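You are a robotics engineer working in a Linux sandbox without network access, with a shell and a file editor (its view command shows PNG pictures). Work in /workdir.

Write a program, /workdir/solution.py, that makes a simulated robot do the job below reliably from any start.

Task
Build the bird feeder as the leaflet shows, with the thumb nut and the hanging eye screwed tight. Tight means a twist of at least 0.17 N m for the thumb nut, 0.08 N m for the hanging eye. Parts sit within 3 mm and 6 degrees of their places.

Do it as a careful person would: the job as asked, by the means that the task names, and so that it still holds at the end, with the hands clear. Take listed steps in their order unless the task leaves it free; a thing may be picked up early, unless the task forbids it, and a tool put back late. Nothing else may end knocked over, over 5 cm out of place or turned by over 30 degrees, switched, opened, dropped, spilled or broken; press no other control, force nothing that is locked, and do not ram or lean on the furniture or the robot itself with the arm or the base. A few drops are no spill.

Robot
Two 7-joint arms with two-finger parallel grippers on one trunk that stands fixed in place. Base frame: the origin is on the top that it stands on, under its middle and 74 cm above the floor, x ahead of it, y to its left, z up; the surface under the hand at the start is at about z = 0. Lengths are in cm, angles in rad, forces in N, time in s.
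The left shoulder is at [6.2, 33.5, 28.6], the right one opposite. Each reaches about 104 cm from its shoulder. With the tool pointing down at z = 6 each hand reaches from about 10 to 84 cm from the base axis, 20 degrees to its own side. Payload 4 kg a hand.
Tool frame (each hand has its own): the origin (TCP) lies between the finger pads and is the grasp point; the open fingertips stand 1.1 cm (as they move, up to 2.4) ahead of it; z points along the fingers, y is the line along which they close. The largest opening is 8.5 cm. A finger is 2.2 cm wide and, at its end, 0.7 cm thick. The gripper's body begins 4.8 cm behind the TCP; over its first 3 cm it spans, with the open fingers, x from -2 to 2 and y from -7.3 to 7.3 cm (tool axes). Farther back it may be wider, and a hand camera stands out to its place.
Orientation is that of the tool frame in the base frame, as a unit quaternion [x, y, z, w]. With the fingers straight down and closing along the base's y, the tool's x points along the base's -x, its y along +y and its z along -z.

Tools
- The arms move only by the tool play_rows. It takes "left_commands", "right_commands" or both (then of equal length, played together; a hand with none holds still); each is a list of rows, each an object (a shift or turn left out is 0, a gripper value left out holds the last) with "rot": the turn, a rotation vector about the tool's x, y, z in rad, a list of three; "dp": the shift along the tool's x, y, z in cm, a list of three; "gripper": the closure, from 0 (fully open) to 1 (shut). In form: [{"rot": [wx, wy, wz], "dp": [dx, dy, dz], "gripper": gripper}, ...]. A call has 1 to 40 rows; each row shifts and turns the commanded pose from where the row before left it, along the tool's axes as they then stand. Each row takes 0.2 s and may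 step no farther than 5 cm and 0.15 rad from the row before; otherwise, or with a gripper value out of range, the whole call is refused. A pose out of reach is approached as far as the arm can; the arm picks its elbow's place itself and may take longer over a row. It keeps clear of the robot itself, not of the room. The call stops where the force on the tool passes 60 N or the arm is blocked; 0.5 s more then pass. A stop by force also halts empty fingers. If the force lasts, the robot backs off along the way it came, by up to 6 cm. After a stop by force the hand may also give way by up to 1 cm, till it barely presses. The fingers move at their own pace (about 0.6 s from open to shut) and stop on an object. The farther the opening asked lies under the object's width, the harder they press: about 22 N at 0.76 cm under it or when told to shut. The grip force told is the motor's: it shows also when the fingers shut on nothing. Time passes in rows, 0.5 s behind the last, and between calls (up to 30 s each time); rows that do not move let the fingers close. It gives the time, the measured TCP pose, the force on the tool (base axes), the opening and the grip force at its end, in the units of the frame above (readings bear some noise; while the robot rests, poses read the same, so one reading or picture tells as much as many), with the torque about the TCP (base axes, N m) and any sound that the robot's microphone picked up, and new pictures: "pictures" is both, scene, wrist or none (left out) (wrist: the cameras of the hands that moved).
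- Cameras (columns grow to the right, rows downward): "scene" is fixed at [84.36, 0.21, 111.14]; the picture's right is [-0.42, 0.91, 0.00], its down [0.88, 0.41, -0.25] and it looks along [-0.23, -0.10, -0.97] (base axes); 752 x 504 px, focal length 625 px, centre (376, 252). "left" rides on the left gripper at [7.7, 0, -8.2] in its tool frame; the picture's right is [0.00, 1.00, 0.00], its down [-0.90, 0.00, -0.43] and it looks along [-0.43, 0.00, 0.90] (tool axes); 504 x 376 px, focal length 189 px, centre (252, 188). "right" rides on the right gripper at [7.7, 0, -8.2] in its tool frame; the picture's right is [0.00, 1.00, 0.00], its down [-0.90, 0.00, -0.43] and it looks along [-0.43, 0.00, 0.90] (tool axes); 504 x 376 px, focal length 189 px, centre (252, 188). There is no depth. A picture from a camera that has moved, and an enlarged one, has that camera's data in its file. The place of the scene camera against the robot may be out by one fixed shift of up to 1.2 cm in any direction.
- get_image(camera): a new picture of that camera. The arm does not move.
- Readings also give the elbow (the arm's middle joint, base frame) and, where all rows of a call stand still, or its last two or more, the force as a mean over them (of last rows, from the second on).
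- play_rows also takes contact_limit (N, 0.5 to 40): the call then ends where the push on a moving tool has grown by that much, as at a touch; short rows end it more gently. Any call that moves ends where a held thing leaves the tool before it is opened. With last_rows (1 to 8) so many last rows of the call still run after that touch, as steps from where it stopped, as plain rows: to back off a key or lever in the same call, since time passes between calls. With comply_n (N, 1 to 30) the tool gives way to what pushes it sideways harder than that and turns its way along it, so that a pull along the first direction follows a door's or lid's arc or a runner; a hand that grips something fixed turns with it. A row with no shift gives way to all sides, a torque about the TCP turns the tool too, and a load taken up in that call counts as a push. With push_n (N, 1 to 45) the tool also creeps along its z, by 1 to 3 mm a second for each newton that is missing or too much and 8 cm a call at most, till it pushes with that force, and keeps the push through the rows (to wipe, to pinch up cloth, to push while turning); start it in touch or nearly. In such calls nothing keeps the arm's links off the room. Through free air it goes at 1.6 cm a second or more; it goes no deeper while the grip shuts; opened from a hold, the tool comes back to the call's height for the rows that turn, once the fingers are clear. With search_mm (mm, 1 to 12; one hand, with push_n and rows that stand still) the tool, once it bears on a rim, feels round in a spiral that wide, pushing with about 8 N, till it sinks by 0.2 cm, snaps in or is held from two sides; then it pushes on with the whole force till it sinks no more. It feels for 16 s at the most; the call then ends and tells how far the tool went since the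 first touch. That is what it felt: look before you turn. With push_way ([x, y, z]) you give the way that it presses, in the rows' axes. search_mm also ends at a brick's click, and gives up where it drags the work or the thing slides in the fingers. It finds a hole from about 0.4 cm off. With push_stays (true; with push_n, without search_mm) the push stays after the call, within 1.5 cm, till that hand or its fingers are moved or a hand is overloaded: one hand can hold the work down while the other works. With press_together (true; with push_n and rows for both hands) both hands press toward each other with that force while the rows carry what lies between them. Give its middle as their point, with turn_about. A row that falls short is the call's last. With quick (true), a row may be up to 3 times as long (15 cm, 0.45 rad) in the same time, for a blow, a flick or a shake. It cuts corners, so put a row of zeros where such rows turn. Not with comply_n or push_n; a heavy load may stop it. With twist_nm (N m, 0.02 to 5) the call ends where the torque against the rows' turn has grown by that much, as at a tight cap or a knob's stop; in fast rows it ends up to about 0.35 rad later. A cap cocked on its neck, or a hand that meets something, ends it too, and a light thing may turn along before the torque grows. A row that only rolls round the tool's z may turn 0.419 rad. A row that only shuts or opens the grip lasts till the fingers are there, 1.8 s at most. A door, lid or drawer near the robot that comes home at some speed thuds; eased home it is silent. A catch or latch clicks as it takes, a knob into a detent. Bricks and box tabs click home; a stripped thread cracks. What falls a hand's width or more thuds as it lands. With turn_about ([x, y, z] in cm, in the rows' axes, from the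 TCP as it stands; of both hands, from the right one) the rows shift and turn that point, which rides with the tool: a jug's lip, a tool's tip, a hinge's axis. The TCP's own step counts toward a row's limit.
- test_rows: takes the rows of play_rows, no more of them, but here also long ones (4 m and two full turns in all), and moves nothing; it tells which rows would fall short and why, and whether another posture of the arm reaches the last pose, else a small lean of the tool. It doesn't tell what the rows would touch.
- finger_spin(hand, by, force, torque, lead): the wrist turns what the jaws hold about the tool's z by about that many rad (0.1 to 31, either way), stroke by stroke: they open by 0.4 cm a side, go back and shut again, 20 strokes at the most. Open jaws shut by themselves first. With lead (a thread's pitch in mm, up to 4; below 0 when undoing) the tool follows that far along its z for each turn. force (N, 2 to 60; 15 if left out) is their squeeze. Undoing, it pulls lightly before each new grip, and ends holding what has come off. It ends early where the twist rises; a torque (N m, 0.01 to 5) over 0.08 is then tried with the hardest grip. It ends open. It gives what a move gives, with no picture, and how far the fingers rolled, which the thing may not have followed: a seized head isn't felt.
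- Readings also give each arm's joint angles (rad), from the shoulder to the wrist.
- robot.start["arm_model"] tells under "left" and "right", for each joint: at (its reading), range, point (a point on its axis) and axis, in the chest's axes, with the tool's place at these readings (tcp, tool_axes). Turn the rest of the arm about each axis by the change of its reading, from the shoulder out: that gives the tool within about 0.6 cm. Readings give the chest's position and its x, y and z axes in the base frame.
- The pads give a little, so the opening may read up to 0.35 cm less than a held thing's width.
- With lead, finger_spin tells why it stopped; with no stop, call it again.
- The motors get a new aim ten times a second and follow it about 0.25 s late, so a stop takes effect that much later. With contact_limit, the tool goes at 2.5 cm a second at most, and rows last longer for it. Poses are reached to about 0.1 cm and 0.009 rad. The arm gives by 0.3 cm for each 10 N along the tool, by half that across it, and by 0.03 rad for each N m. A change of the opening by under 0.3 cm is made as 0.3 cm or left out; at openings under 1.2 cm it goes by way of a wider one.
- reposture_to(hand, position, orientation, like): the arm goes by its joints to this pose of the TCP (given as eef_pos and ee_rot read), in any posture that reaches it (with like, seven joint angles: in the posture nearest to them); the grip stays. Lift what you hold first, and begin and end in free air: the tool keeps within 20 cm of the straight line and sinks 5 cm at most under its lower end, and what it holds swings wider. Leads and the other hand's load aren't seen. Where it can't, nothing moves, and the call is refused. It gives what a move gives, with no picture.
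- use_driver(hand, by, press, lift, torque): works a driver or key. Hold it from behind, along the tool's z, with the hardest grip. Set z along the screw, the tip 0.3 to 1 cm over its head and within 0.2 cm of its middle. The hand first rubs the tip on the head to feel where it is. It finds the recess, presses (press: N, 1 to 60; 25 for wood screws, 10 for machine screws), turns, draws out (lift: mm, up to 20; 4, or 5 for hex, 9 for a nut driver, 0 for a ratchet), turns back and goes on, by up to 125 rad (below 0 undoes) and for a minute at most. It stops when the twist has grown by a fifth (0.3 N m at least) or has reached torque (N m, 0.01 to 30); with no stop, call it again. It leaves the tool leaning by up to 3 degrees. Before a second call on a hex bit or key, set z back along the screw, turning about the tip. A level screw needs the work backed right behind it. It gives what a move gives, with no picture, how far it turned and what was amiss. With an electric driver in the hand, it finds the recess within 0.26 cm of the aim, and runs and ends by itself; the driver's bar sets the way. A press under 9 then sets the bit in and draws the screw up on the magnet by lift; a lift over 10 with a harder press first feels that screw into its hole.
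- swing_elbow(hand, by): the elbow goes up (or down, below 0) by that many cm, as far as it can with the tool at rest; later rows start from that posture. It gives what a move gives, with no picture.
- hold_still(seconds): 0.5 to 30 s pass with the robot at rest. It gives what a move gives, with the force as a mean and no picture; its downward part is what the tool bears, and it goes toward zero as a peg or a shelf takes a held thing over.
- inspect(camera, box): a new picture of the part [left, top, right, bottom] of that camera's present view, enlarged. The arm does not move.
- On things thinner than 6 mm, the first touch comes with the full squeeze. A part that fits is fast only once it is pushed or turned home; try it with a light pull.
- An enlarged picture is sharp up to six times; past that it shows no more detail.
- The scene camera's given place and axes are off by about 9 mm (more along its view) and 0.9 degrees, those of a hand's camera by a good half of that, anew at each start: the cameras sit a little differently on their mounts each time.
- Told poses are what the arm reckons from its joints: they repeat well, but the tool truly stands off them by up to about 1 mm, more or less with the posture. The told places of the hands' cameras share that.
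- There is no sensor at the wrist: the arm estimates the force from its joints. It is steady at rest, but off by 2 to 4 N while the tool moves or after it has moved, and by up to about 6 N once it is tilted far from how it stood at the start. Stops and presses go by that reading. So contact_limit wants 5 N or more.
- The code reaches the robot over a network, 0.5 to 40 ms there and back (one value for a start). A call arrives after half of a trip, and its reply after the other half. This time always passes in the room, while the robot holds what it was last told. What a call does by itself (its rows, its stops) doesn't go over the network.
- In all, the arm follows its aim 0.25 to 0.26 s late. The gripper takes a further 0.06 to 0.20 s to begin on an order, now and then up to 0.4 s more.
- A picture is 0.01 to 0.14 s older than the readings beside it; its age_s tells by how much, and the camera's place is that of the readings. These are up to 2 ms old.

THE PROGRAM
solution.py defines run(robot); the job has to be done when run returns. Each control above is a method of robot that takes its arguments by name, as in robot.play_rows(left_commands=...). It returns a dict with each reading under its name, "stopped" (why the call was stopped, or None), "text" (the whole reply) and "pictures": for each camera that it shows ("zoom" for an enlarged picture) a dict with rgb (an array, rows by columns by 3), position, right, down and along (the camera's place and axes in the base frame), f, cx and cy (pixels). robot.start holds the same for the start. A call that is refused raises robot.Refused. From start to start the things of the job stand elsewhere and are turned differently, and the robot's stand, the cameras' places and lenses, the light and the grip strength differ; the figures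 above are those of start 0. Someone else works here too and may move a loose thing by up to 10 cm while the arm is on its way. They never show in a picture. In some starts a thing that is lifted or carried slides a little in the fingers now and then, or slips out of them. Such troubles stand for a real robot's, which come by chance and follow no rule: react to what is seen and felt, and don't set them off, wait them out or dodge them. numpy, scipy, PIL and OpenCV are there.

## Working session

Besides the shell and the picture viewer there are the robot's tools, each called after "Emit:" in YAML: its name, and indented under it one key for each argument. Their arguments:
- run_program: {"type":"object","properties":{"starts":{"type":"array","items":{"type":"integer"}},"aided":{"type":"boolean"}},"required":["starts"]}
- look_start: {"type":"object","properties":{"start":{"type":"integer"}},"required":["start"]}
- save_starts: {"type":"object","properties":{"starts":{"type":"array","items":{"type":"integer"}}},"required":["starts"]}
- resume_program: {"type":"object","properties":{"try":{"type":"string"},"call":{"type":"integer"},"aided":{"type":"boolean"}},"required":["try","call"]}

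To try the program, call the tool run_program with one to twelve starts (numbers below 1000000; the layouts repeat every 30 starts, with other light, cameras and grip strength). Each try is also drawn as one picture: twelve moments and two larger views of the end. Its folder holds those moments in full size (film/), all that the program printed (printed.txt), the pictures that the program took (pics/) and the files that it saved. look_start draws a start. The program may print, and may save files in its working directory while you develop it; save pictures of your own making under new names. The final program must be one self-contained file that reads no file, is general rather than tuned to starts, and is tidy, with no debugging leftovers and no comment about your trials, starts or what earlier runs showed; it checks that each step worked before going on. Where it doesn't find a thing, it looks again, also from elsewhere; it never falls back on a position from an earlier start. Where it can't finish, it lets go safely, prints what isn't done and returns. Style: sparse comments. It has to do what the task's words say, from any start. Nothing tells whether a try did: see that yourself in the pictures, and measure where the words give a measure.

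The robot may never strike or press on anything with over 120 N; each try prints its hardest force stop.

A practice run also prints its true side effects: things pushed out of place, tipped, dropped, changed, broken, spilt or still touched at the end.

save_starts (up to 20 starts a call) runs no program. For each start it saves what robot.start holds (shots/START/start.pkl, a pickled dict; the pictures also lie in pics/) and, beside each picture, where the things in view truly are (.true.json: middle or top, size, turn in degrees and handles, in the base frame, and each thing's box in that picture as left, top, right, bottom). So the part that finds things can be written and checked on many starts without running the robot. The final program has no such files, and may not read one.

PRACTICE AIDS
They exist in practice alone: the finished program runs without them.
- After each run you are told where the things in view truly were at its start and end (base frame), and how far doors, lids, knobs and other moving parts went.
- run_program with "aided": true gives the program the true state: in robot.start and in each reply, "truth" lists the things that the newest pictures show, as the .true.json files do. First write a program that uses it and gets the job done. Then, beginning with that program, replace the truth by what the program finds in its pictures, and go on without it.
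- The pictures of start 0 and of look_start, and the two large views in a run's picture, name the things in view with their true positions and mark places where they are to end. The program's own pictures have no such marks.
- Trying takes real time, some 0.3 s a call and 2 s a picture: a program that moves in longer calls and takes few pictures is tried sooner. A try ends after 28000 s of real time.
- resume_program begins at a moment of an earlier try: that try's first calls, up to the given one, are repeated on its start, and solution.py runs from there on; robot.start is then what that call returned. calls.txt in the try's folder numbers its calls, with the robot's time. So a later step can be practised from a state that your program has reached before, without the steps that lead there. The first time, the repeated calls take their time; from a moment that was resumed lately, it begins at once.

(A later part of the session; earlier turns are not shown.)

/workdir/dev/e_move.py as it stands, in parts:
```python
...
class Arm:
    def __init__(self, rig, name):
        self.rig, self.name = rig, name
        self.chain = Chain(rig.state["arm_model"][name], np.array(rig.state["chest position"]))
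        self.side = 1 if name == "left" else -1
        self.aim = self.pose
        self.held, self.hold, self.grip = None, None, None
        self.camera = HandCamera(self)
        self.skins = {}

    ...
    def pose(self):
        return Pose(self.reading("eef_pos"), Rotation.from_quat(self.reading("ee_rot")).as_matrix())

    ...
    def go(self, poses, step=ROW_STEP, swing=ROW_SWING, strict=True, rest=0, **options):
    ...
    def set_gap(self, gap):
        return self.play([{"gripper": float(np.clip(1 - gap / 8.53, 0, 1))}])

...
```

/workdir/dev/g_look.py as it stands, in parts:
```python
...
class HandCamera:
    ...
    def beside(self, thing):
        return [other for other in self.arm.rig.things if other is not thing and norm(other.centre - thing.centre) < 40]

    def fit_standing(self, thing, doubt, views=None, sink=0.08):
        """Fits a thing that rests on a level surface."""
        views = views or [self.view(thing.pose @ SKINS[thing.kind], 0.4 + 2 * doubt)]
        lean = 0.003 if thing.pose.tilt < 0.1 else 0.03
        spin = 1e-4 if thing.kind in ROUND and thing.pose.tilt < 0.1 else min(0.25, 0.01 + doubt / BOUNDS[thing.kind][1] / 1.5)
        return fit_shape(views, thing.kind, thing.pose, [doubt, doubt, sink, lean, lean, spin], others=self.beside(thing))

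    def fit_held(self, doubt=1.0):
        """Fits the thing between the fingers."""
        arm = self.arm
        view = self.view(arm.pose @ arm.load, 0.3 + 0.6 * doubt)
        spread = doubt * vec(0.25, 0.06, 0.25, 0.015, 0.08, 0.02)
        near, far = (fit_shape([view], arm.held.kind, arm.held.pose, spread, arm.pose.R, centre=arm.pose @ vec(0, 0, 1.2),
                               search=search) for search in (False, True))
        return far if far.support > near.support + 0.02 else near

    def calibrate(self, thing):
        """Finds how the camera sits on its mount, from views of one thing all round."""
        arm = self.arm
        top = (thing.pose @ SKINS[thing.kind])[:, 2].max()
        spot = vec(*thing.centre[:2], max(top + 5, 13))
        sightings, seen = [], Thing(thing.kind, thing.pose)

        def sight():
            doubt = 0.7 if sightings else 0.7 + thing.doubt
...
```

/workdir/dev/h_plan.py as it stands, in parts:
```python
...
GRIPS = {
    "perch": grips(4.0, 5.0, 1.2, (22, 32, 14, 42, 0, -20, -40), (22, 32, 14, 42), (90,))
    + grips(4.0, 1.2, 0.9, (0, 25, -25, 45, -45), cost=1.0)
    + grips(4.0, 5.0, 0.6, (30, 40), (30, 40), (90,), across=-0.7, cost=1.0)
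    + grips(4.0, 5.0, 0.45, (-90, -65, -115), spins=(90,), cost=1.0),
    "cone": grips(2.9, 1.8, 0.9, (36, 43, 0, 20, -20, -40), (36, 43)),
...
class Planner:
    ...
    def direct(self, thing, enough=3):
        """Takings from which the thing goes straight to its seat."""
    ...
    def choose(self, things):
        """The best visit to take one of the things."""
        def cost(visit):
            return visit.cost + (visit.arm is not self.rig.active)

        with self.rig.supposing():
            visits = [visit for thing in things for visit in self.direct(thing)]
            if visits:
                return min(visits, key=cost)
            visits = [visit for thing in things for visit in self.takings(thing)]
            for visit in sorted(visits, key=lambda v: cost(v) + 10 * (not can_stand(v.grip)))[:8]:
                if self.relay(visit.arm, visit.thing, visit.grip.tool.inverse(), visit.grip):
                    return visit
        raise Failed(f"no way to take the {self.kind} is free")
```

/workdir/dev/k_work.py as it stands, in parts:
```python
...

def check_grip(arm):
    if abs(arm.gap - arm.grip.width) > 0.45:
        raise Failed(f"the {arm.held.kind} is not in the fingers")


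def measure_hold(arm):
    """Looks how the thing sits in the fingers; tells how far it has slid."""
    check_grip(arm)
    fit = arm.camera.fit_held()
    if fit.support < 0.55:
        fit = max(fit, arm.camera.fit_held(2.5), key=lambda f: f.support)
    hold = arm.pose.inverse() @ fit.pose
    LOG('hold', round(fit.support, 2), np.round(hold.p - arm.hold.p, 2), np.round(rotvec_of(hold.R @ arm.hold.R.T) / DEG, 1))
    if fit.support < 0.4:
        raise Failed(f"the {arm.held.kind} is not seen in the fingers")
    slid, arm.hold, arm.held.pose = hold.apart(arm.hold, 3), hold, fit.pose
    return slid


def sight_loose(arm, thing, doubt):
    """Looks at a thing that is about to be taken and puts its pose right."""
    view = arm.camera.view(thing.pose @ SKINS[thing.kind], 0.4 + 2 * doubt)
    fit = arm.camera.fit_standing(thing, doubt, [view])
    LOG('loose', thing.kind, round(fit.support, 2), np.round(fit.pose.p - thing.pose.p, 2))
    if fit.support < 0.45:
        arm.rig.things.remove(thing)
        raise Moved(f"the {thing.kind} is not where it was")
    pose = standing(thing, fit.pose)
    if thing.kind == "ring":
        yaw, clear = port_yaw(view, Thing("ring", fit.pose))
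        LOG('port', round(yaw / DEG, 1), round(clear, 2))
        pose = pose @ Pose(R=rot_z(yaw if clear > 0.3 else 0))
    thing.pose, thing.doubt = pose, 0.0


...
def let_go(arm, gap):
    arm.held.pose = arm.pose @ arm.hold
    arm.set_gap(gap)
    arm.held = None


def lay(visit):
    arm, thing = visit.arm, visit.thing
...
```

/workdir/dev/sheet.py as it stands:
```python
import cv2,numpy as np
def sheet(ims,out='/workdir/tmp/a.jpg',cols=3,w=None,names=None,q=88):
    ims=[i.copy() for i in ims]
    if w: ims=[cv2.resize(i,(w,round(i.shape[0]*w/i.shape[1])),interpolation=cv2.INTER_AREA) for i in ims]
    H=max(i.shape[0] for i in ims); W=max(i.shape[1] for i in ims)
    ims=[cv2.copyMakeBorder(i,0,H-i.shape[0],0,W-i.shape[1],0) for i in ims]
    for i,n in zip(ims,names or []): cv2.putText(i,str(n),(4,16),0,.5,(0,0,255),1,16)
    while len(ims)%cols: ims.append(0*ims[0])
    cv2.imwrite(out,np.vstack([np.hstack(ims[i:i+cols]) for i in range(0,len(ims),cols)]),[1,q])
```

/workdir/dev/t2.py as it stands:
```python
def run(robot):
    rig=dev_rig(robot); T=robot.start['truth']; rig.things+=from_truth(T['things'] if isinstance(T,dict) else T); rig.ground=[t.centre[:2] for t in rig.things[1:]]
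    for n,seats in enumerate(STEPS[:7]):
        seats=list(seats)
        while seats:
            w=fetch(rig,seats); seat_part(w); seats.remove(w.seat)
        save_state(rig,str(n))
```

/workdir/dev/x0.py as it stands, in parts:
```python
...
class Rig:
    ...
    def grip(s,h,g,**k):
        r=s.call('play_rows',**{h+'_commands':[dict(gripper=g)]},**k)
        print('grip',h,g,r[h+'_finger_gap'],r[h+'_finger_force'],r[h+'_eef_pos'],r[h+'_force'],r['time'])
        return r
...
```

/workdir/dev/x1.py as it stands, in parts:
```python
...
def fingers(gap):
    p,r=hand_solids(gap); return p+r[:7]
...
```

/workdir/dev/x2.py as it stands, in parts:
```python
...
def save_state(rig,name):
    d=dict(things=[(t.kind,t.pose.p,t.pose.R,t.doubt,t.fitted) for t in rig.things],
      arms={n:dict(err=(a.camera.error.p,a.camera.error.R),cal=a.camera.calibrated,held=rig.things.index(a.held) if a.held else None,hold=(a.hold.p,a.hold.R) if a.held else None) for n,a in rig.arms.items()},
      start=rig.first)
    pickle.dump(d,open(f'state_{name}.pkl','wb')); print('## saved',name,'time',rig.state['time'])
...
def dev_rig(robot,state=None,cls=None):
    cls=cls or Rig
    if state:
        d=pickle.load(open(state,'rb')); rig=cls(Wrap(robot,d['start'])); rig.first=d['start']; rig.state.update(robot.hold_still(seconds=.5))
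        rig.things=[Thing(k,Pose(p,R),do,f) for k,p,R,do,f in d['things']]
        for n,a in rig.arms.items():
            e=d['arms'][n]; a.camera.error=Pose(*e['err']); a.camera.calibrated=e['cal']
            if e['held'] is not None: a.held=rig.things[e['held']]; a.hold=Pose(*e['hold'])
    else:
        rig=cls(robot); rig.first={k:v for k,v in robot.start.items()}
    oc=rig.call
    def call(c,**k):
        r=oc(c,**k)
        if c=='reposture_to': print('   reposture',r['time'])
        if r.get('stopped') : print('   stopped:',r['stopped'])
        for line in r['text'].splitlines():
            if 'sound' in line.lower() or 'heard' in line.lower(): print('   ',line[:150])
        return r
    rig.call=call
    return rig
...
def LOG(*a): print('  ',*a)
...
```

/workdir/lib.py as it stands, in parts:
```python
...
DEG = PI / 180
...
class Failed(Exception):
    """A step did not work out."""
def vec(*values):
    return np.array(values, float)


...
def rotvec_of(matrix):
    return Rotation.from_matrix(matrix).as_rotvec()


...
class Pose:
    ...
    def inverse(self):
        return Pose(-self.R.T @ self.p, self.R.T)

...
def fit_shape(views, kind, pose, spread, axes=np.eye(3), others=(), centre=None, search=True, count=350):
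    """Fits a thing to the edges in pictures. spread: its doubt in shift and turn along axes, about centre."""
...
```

Emit:
run_program:
  starts: [1]
  aided: true

```text
start 1: the program crashed; ended at 186 s after 135 calls; force stops 0; side effects: none; picture: runs/013_start1/film.png
truly, at the start (base frame, cm): feeder base middle [49.7, -10.1, 11.3], turned 140.0 degrees; perch middle [63.1, 0.8, 2.3], turned -61.0 degrees; perch middle [82.4, -33.8, 2.3], turned -155.0 degrees; perch middle [65.8, -20.3, 3.5], turned -144.0 degrees; perch middle [78.4, -12.9, 2.3], turned 132.0 degrees; seed cone middle [21.1, 0.9, 1.4], turned 28.0 degrees; port ring middle [33.1, 12.1, 1.6], turned -143.0 degrees; seed tube middle [43.7, -28.3, 2.8], turned 136.0 degrees; port ring middle [29.9, 23.3, 1.6], turned -75.0 degrees; seed tube middle [41.6, 6.1, 2.8], turned 128.0 degrees; feeder roof middle [64.9, -42.6, 2.3], turned -79.0 degrees; thumb nut middle [40.0, -2.0, 0.8], turned 122.0 degrees; hanging eye middle [73.9, -5.5, 0.8], turned 173.0 degrees; leaflet middle [37.8, -47.8, 13.3], turned 126.0 degrees; perch holder middle [62.1, -20.8, 1.1], turned 119.0 degrees
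truly, at the end (base frame, cm): feeder base middle [49.7, -10.1, 11.3], turned 140.0 degrees; perch middle [43.5, -10.6, 3.1], turned -86.0 degrees; perch middle [28.6, -10.4, 0.5], turned 160.0 degrees; perch middle [49.2, -3.9, 3.1], turned -176.0 degrees; perch middle [50.2, -16.3, 3.1], turned -176.0 degrees; seed cone middle [21.1, 0.9, 1.4], turned 28.0 degrees; port ring middle [33.1, 12.1, 1.6], turned -143.0 degrees; seed tube middle [43.7, -28.3, 2.8], turned 136.0 degrees; port ring middle [29.9, 23.3, 1.6], turned -75.0 degrees; seed tube middle [41.6, 6.1, 2.8], turned 128.0 degrees; feeder roof middle [64.9, -42.6, 2.3], turned -79.0 degrees; thumb nut middle [40.0, -2.0, 0.8], turned 122.0 degrees; hanging eye middle [73.9, -5.5, 0.8], turned 173.0 degrees; perch holder middle [62.1, -20.8, 1.1], turned 119.0 degrees; leaflet middle [37.8, -47.8, 13.3], turned 126.0 degrees
ase 0.65 [0.001 0.023 0.047] [0.0023 0.0006]
   lower [-0.04 -0.03 -0.06] F[ 2.4  0.3 -0.3] M[0.05 0.12 0.06]
   hold 0.68 [ 0.31 -0.02 -0.1 ] [ 0.1  5.2 -0. ]
   after 0.91 [-0.03 -0.07 -0.08] t 55.4
   reposture 76.1
cal right 0.33 [-0.385  0.14   0.174] [ 0.392  0.293 -0.033] [ 49.71 -10.06   0.  ] yaw 139.73 tilt [0. 0.] [221.80887 208.49033 185.73083]
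perch right [ 66. -20.   5.]
   loose perch 0.94 [ 0.03 -0.03 -0.07]
   loose perch 0.89 [ 0.01  0.   -0.03]
   gap 4.96
   hold 0.77 [-0.05 -0.02  0.07] [-0.2 -0.6 -0.3]
   reposture 112.4
   base 0.75 [ 0.022 -0.088 -0.02 ] [-0.0003 -0.0007]
   hold 0.74 [-0.01  0.04 -0.04] [-0.5 -0.5 -0.3]
   base 0.7 [ 0.024 -0.085 -0.011] [-0.0001 -0.0011]
   lower [ 0.02  0.01 -0.01] F[ 0.8 -0.4  1.4] M[ 0.02  0.2  -0.07]
   hold 0.66 [ 0.21 -0.01 -0.06] [ 0.3  3.6 -0. ]
   after 0.92 [-0.04  0.03 -0.04] t 124.2
perch right [ 78. -13.   4.]
   loose perch 0.93 [ 0.05 -0.01 -0.02]
   loose perch 0.93 [-0.   -0.01 -0.03]
   gap 4.96
   hold 0.93 [-0.02 -0.    0.06] [-0.  -0.6 -0.5]
   base 0.79 [-0.062  0.107  0.009] [-0.0006  0.0005]
   hold 0.87 [-0.02 -0.01 -0.01] [-0.1 -0.1 -0.1]
   base 0.77 [-0.06   0.092  0.044] [-0.0002  0.001 ]
   lower [-0.05  0.07 -0.08] F[-0.4 -0.8  2.7] M[ 0.07  0.03 -0.17]
   hold 0.69 [ 0.18 -0.   -0.1 ] [ 0.   3.1 -0. ]
   after 0.88 [-0.03 -0.03 -0.08] t 149.3
perch right [ 82. -34.   4.]
   reposture 162.1
   loose perch 0.88 [ 0.09 -0.05 -0.01]
   loose perch 0.71 [-0.01  0.   -0.  ]
   gap 4.96
   hold 0.74 [-0.01  0.01  0.02] [ 0.1 -2.1  0. ]
   hold 0.7 [-0.01 -0.01 -0.  ] [ 0.1 -0.  -0. ]
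perch right [ 28. -12.   4.]
   loose perch 0.1 [ 0.02 -0.11  0.  ]
the perch is not where it was
Traceback (most recent call last):
  File "solution.py", line 1578, in run
    w=fetch(rig,seats); seat_part(w); seats.remove(w.seat)
  File "solution.py", line 1566, in fetch
    P=Planner(rig,seats); v=P.choose([t for t in rig.of_kind(seats[0].kind) if not t.fitted]); a=v.arm; use(rig,a); print(v.thing.kind,a.name,v.thing.centre.round())
                            ~~~~~~~~^^^^^^^^^^^^^^^^^^^^^^^^^^^^^^^^^^^^^^^^^^^^^^^^^^^^^^^^^
  File "solution.py", line 1335, in choose
    raise Failed(f"no way to take the {self.kind} is free")
<run_path>.Failed: no way to take the perch is free
```

```bash
cd /workdir; tail -22 runs/013_start1/calls.txt | tr '\n' ';'; ls runs/013_start1/pics | grep png | tail -6; python3 -c "
import sys,glob; sys.path[:0]=['dev']
from sheet import *
F=sorted(glob.glob('runs/013_start1/pics/*.png'))[-5:]
sheet([cv2.imread(f) for f in F],names=[f[-12:] for f in F])"
```

```text
114 162.1 s reposture_to;115 162.1 s test_rows;116 164.2 s play_rows;117 165.1 s play_rows;118 165.2 s inspect;119 166.3 s play_rows;120 168.9 s play_rows;121 168.9 s inspect;122 170.6 s play_rows;123 172.2 s play_rows;124 172.2 s inspect;125 172.7 s test_rows;126 177.7 s play_rows;127 177.8 s inspect;128 179.5 s play_rows;129 181.0 s play_rows;130 182.1 s play_rows;131 183.7 s play_rows;132 183.9 s test_rows;133 185.3 s play_rows;134 186.0 s play_rows;135 186.0 s inspect;130_zoom.png
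137_zoom.png
140_zoom.png
144_zoom.png
147_zoom.png
156_zoom.png
```

View /workdir/tmp/a.jpg

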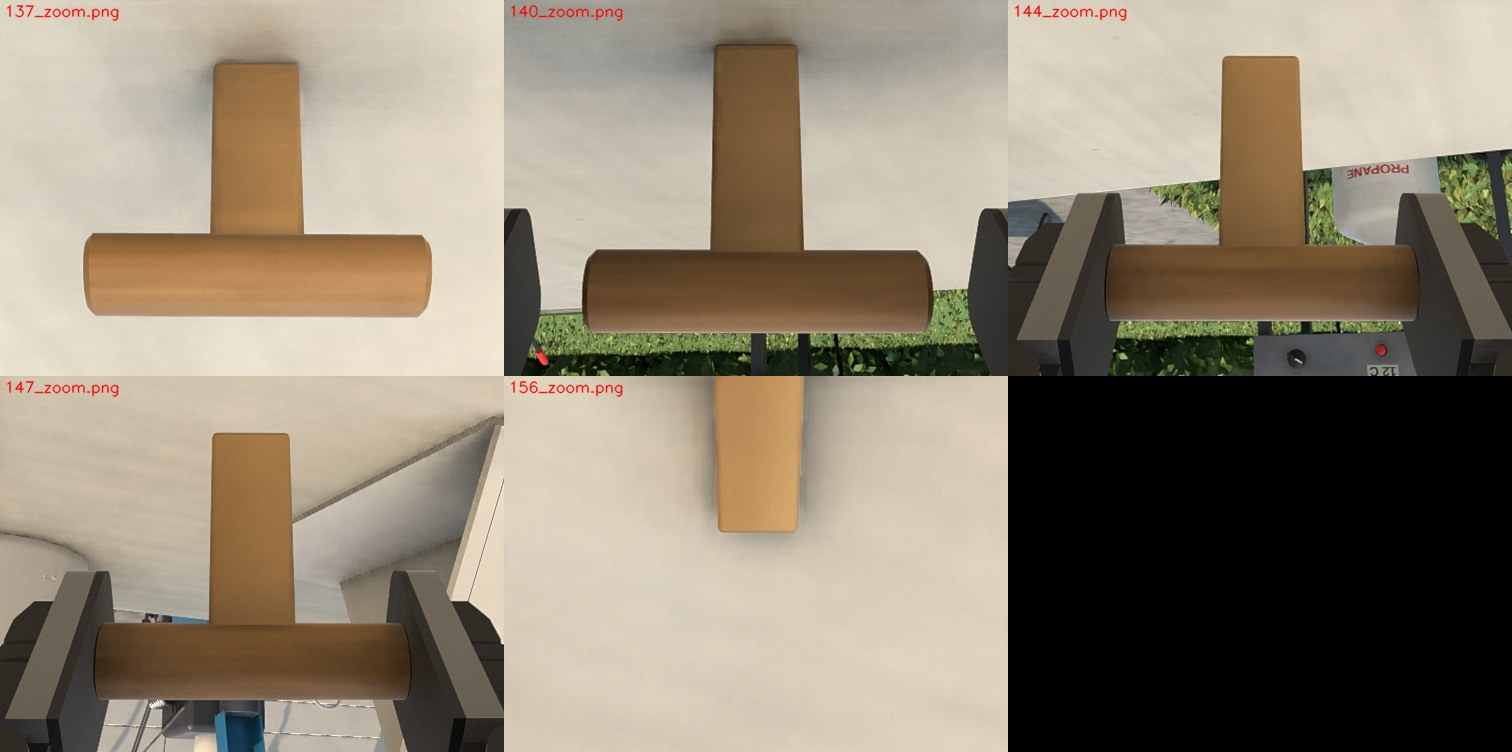

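```bash
cd /workdir; cat > dev/ed.py <<'E'
def sub(fn,a,b,n=1):
    fn='/workdir/dev/'+fn; s=open(fn).read(); assert a in s,(fn,a); open(fn,'w').write(s.replace(a,b) if n==0 else s.replace(a,b,n))
def between(fn,a,b,new):
    fn='/workdir/dev/'+fn; s=open(fn).read(); i=s.index(a); j=s.index(b,i) if b else len(s); open(fn,'w').write(s[:i]+new+s[j:])
E
cd dev; python3 - <<'E'
from ed import *
between('g_look.py','    def fit_held','    def calibrate','''    def fit_held(self, pose, doubt=1.0, view=None):
        """Fits the thing between the fingers."""
        arm, others = self.arm, self.beside(self.arm.held)
        view = view or self.view(arm.pose @ arm.load, 0.3 + 0.6 * doubt)
        spread = doubt * vec(0.25, 0.06, 0.25, 0.015, 0.08, 0.02)
        near, far = (fit_shape([view], arm.held.kind, pose, spread, arm.pose.R, others, arm.pose @ vec(0, 0, 1.2), search)
                     for search in (False, True))
        return far if far.support > near.support + 0.02 else near

''')
between('k_work.py','def measure_hold','def sight_loose','''def measure_hold(arm):
    """Looks how the thing sits in the fingers, against how it looked there before it was lifted."""
    check_grip(arm)
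    expected = arm.pose @ arm.hold @ arm.seeming
    fit = arm.camera.fit_held(expected)
    if fit.support < 0.55:
        fit = max(fit, arm.camera.fit_held(expected, 2.5), key=lambda f: f.support)
    hold = arm.pose.inverse() @ fit.pose @ arm.seeming.inverse()
    LOG('hold', round(fit.support, 2), np.round(hold.p - arm.hold.p, 2), np.round(rotvec_of(hold.R @ arm.hold.R.T) / DEG, 1))
    if fit.support < 0.4:
        raise Failed(f"the {arm.held.kind} is not seen in the fingers")
    arm.hold, arm.held.pose = hold, arm.pose @ hold


''')
sub('k_work.py','''    check_grip(arm)
    arm.go([above], step=1.5)
''','''    check_grip(arm)
    view = arm.camera.view(arm.pose @ arm.load, 0.9)
    fit = arm.camera.fit_standing(thing, 0.1, [view])
    arm.seeming = Pose()
    if fit.support > 0.5:
        arm.hold = arm.pose.inverse() @ fit.pose
        arm.seeming = fit.pose.inverse() @ arm.camera.fit_held(fit.pose, 1.0, view).pose
    LOG('closed', round(fit.support, 2), np.round(arm.hold.p - hold.p, 2), 'seeming', np.round(arm.seeming.p, 2), np.round(rotvec_of(arm.seeming.R) / DEG, 1))
    arm.go([above], step=1.5)
''')
sub('k_work.py','''    arm.set_gap(gap)
    arm.held = None
''','''    arm.held = None
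    arm.set_gap(arm.grip.width + 0.3)
    arm.set_gap(gap)
''')
sub('e_move.py',"self.held, self.hold, self.grip = None, None, None","self.held, self.hold, self.grip, self.seeming = None, None, None, Pose()")
sub('h_plan.py','''            visits = [visit for thing in things for visit in self.direct(thing)]
            if visits:
                return min(visits, key=cost)
''','''            visits = [min(found, key=cost) for found in map(self.direct, things) if found]
            if visits:
                return max(visits, key=lambda visit: visit.cost - 2 * (visit.arm is not self.rig.active))
''')
sub('x2.py',"hold=(a.hold.p,a.hold.R) if a.held else None)","hold=(a.hold.p,a.hold.R) if a.held else None,white=a.camera.white,aim=(a.aim.p,a.aim.R),seem=(a.seeming.p,a.seeming.R),grip=GRIPS[a.held.kind].index(a.grip) if a.held else None)")
sub('x2.py',"start=rig.first)","start=rig.first,ground=rig.ground,active=rig.active and rig.active.name)")
sub('x2.py',"a.hold=Pose(*e['hold'])","a.hold=Pose(*e['hold']); a.grip=GRIPS[a.held.kind][e['grip']]; a.seeming=Pose(*e['seem'])\n            a.camera.white=e['white']; a.aim=Pose(*e['aim'])\n        rig.ground=d['ground']; rig.active=rig.arms.get(d['active'])")
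E
cd ..; dev/mk.sh dev/x1.py dev/x2.py dev/t2.py
```

```text
(no output)
```

Emit:
run_program:
  starts: [1]
  aided: true

```text
start 1: the program crashed; ended at 47 s after 44 calls; force stops 0; side effects: feeder perch1 is still touched; picture: runs/014_start1/film.png
truly, at the start (base frame, cm): feeder base middle [49.7, -10.1, 11.3], turned 140.0 degrees; perch middle [63.1, 0.8, 2.3], turned -61.0 degrees; perch middle [82.4, -33.8, 2.3], turned -155.0 degrees; perch middle [65.8, -20.3, 3.5], turned -144.0 degrees; perch middle [78.4, -12.9, 2.3], turned 132.0 degrees; seed cone middle [21.1, 0.9, 1.4], turned 28.0 degrees; port ring middle [33.1, 12.1, 1.6], turned -143.0 degrees; seed tube middle [43.7, -28.3, 2.8], turned 136.0 degrees; port ring middle [29.9, 23.3, 1.6], turned -75.0 degrees; seed tube middle [41.6, 6.1, 2.8], turned 128.0 degrees; feeder roof middle [64.9, -42.6, 2.3], turned -79.0 degrees; thumb nut middle [40.0, -2.0, 0.8], turned 122.0 degrees; hanging eye middle [73.9, -5.5, 0.8], turned 173.0 degrees; leaflet middle [37.8, -47.8, 13.3], turned 126.0 degrees; perch holder middle [62.1, -20.8, 1.1], turned 119.0 degrees
truly, at the end (base frame, cm): feeder base middle [49.7, -10.1, 11.3], turned 140.0 degrees; perch middle [63.1, 0.8, 2.3], turned -61.0 degrees; perch middle [71.7, -36.9, 37.6], turned -155.0 degrees; perch middle [65.8, -20.3, 3.5], turned -144.0 degrees; perch middle [78.4, -12.9, 2.3], turned 132.0 degrees; seed cone middle [21.1, 0.9, 1.4], turned 28.0 degrees; port ring middle [33.1, 12.1, 1.6], turned -143.0 degrees; seed tube middle [43.7, -28.3, 2.8], turned 136.0 degrees; port ring middle [29.9, 23.3, 1.6], turned -75.0 degrees; seed tube middle [41.6, 6.1, 2.8], turned 128.0 degrees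; feeder roof middle [64.9, -42.6, 2.3], turned -79.0 degrees; thumb nut middle [40.0, -2.0, 0.8], turned 122.0 degrees; hanging eye middle [73.9, -5.5, 0.8], turned 173.0 degrees; perch holder middle [62.1, -20.8, 1.1], turned 119.0 degrees
cal right 0.32 [-0.379  0.17   0.15 ] [ 0.395  0.308 -0.031] [ 49.688 -10.076   0.   ] yaw 139.72 tilt [0. 0.] [219.84491 206.40503 183.20825]
perch right [ 82. -34.   4.]
   reposture 33.0
   loose perch 0.84 [ 0.09 -0.04 -0.01]
   loose perch 0.69 [0.01 0.   0.01]
   gap 5.0
   closed 0.62 [ 0.01 -0.01 -0.01] seeming [0.01 0.01 0.02] [ 1.7 -0.  -0. ]
   hold 0.68 [ 0.04  0.02 -0.03] [-0.1 -0.4  0.1]
Traceback (most recent call last):
  File "solution.py", line 1588, in run
    w=fetch(rig,seats); seat_part(w); seats.remove(w.seat)
                        ~~~~~~~~~^^^
  File "solution.py", line 1487, in seat_part
    place = line_up(visit)
  File "solution.py", line 1468, in line_up
    arm.travel(visit.legs)
    ~~~~~~~~~~^^^^^^^^^^^^
  File "solution.py", line 622, in travel
    self.change_posture(legs)
    ~~~~~~~~~~~~~~~~~~~^^^^^^
  File "solution.py", line 647, in change_posture
    raise Blocked("no free way to the place")
<run_path>.Blocked: no free way to the place
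```

```bash
cd /workdir; ls; ls dev tmp runs | head -120; wc -l dev/*.py
```

```text
dev
lib.py
pics
runs
shots
solution.py
start0
tmp
dev:
a_base.py
b_kin.py
c_solid.py
d_parts.py
dims.py
e_move.py
ed.py
ext.py
f_see.py
g_look.py
gv.py
h_plan.py
k_work.py
mk.sh
sheet.py
t1.py
t2.py
t3.py
x0.py
x1.py
x2.py

runs:
002_start1
004_start1
005_start1
006_start1
007_start1
008_start1
009_start1
010_start1
011_start1
012_start1
013_start1
014_start1

tmp:
a.jpg
b.jpg
c.jpg
col.pkl
col.py
col2.py
err1.pkl
err1r.pkl
f1.py
f2.py
m0.jpg
m12.jpg
m18.jpg
m24.jpg
m30.jpg
m6.jpg
mont.py
p0.txt
p1.txt
plan.py
s.py
s2.py
sum.py
sum.txt
sum2.py
  121 dev/a_base.py
   85 dev/b_kin.py
  161 dev/c_solid.py
   76 dev/d_parts.py
   56 dev/dims.py
  325 dev/e_move.py
    4 dev/ed.py
   17 dev/ext.py
  211 dev/f_see.py
  133 dev/g_look.py
   18 dev/gv.py
  225 dev/h_plan.py
  170 dev/k_work.py
    9 dev/sheet.py
   48 dev/t1.py
    7 dev/t2.py
   16 dev/t3.py
   49 dev/x0.py
   25 dev/x1.py
   50 dev/x2.py
 1806 total
```

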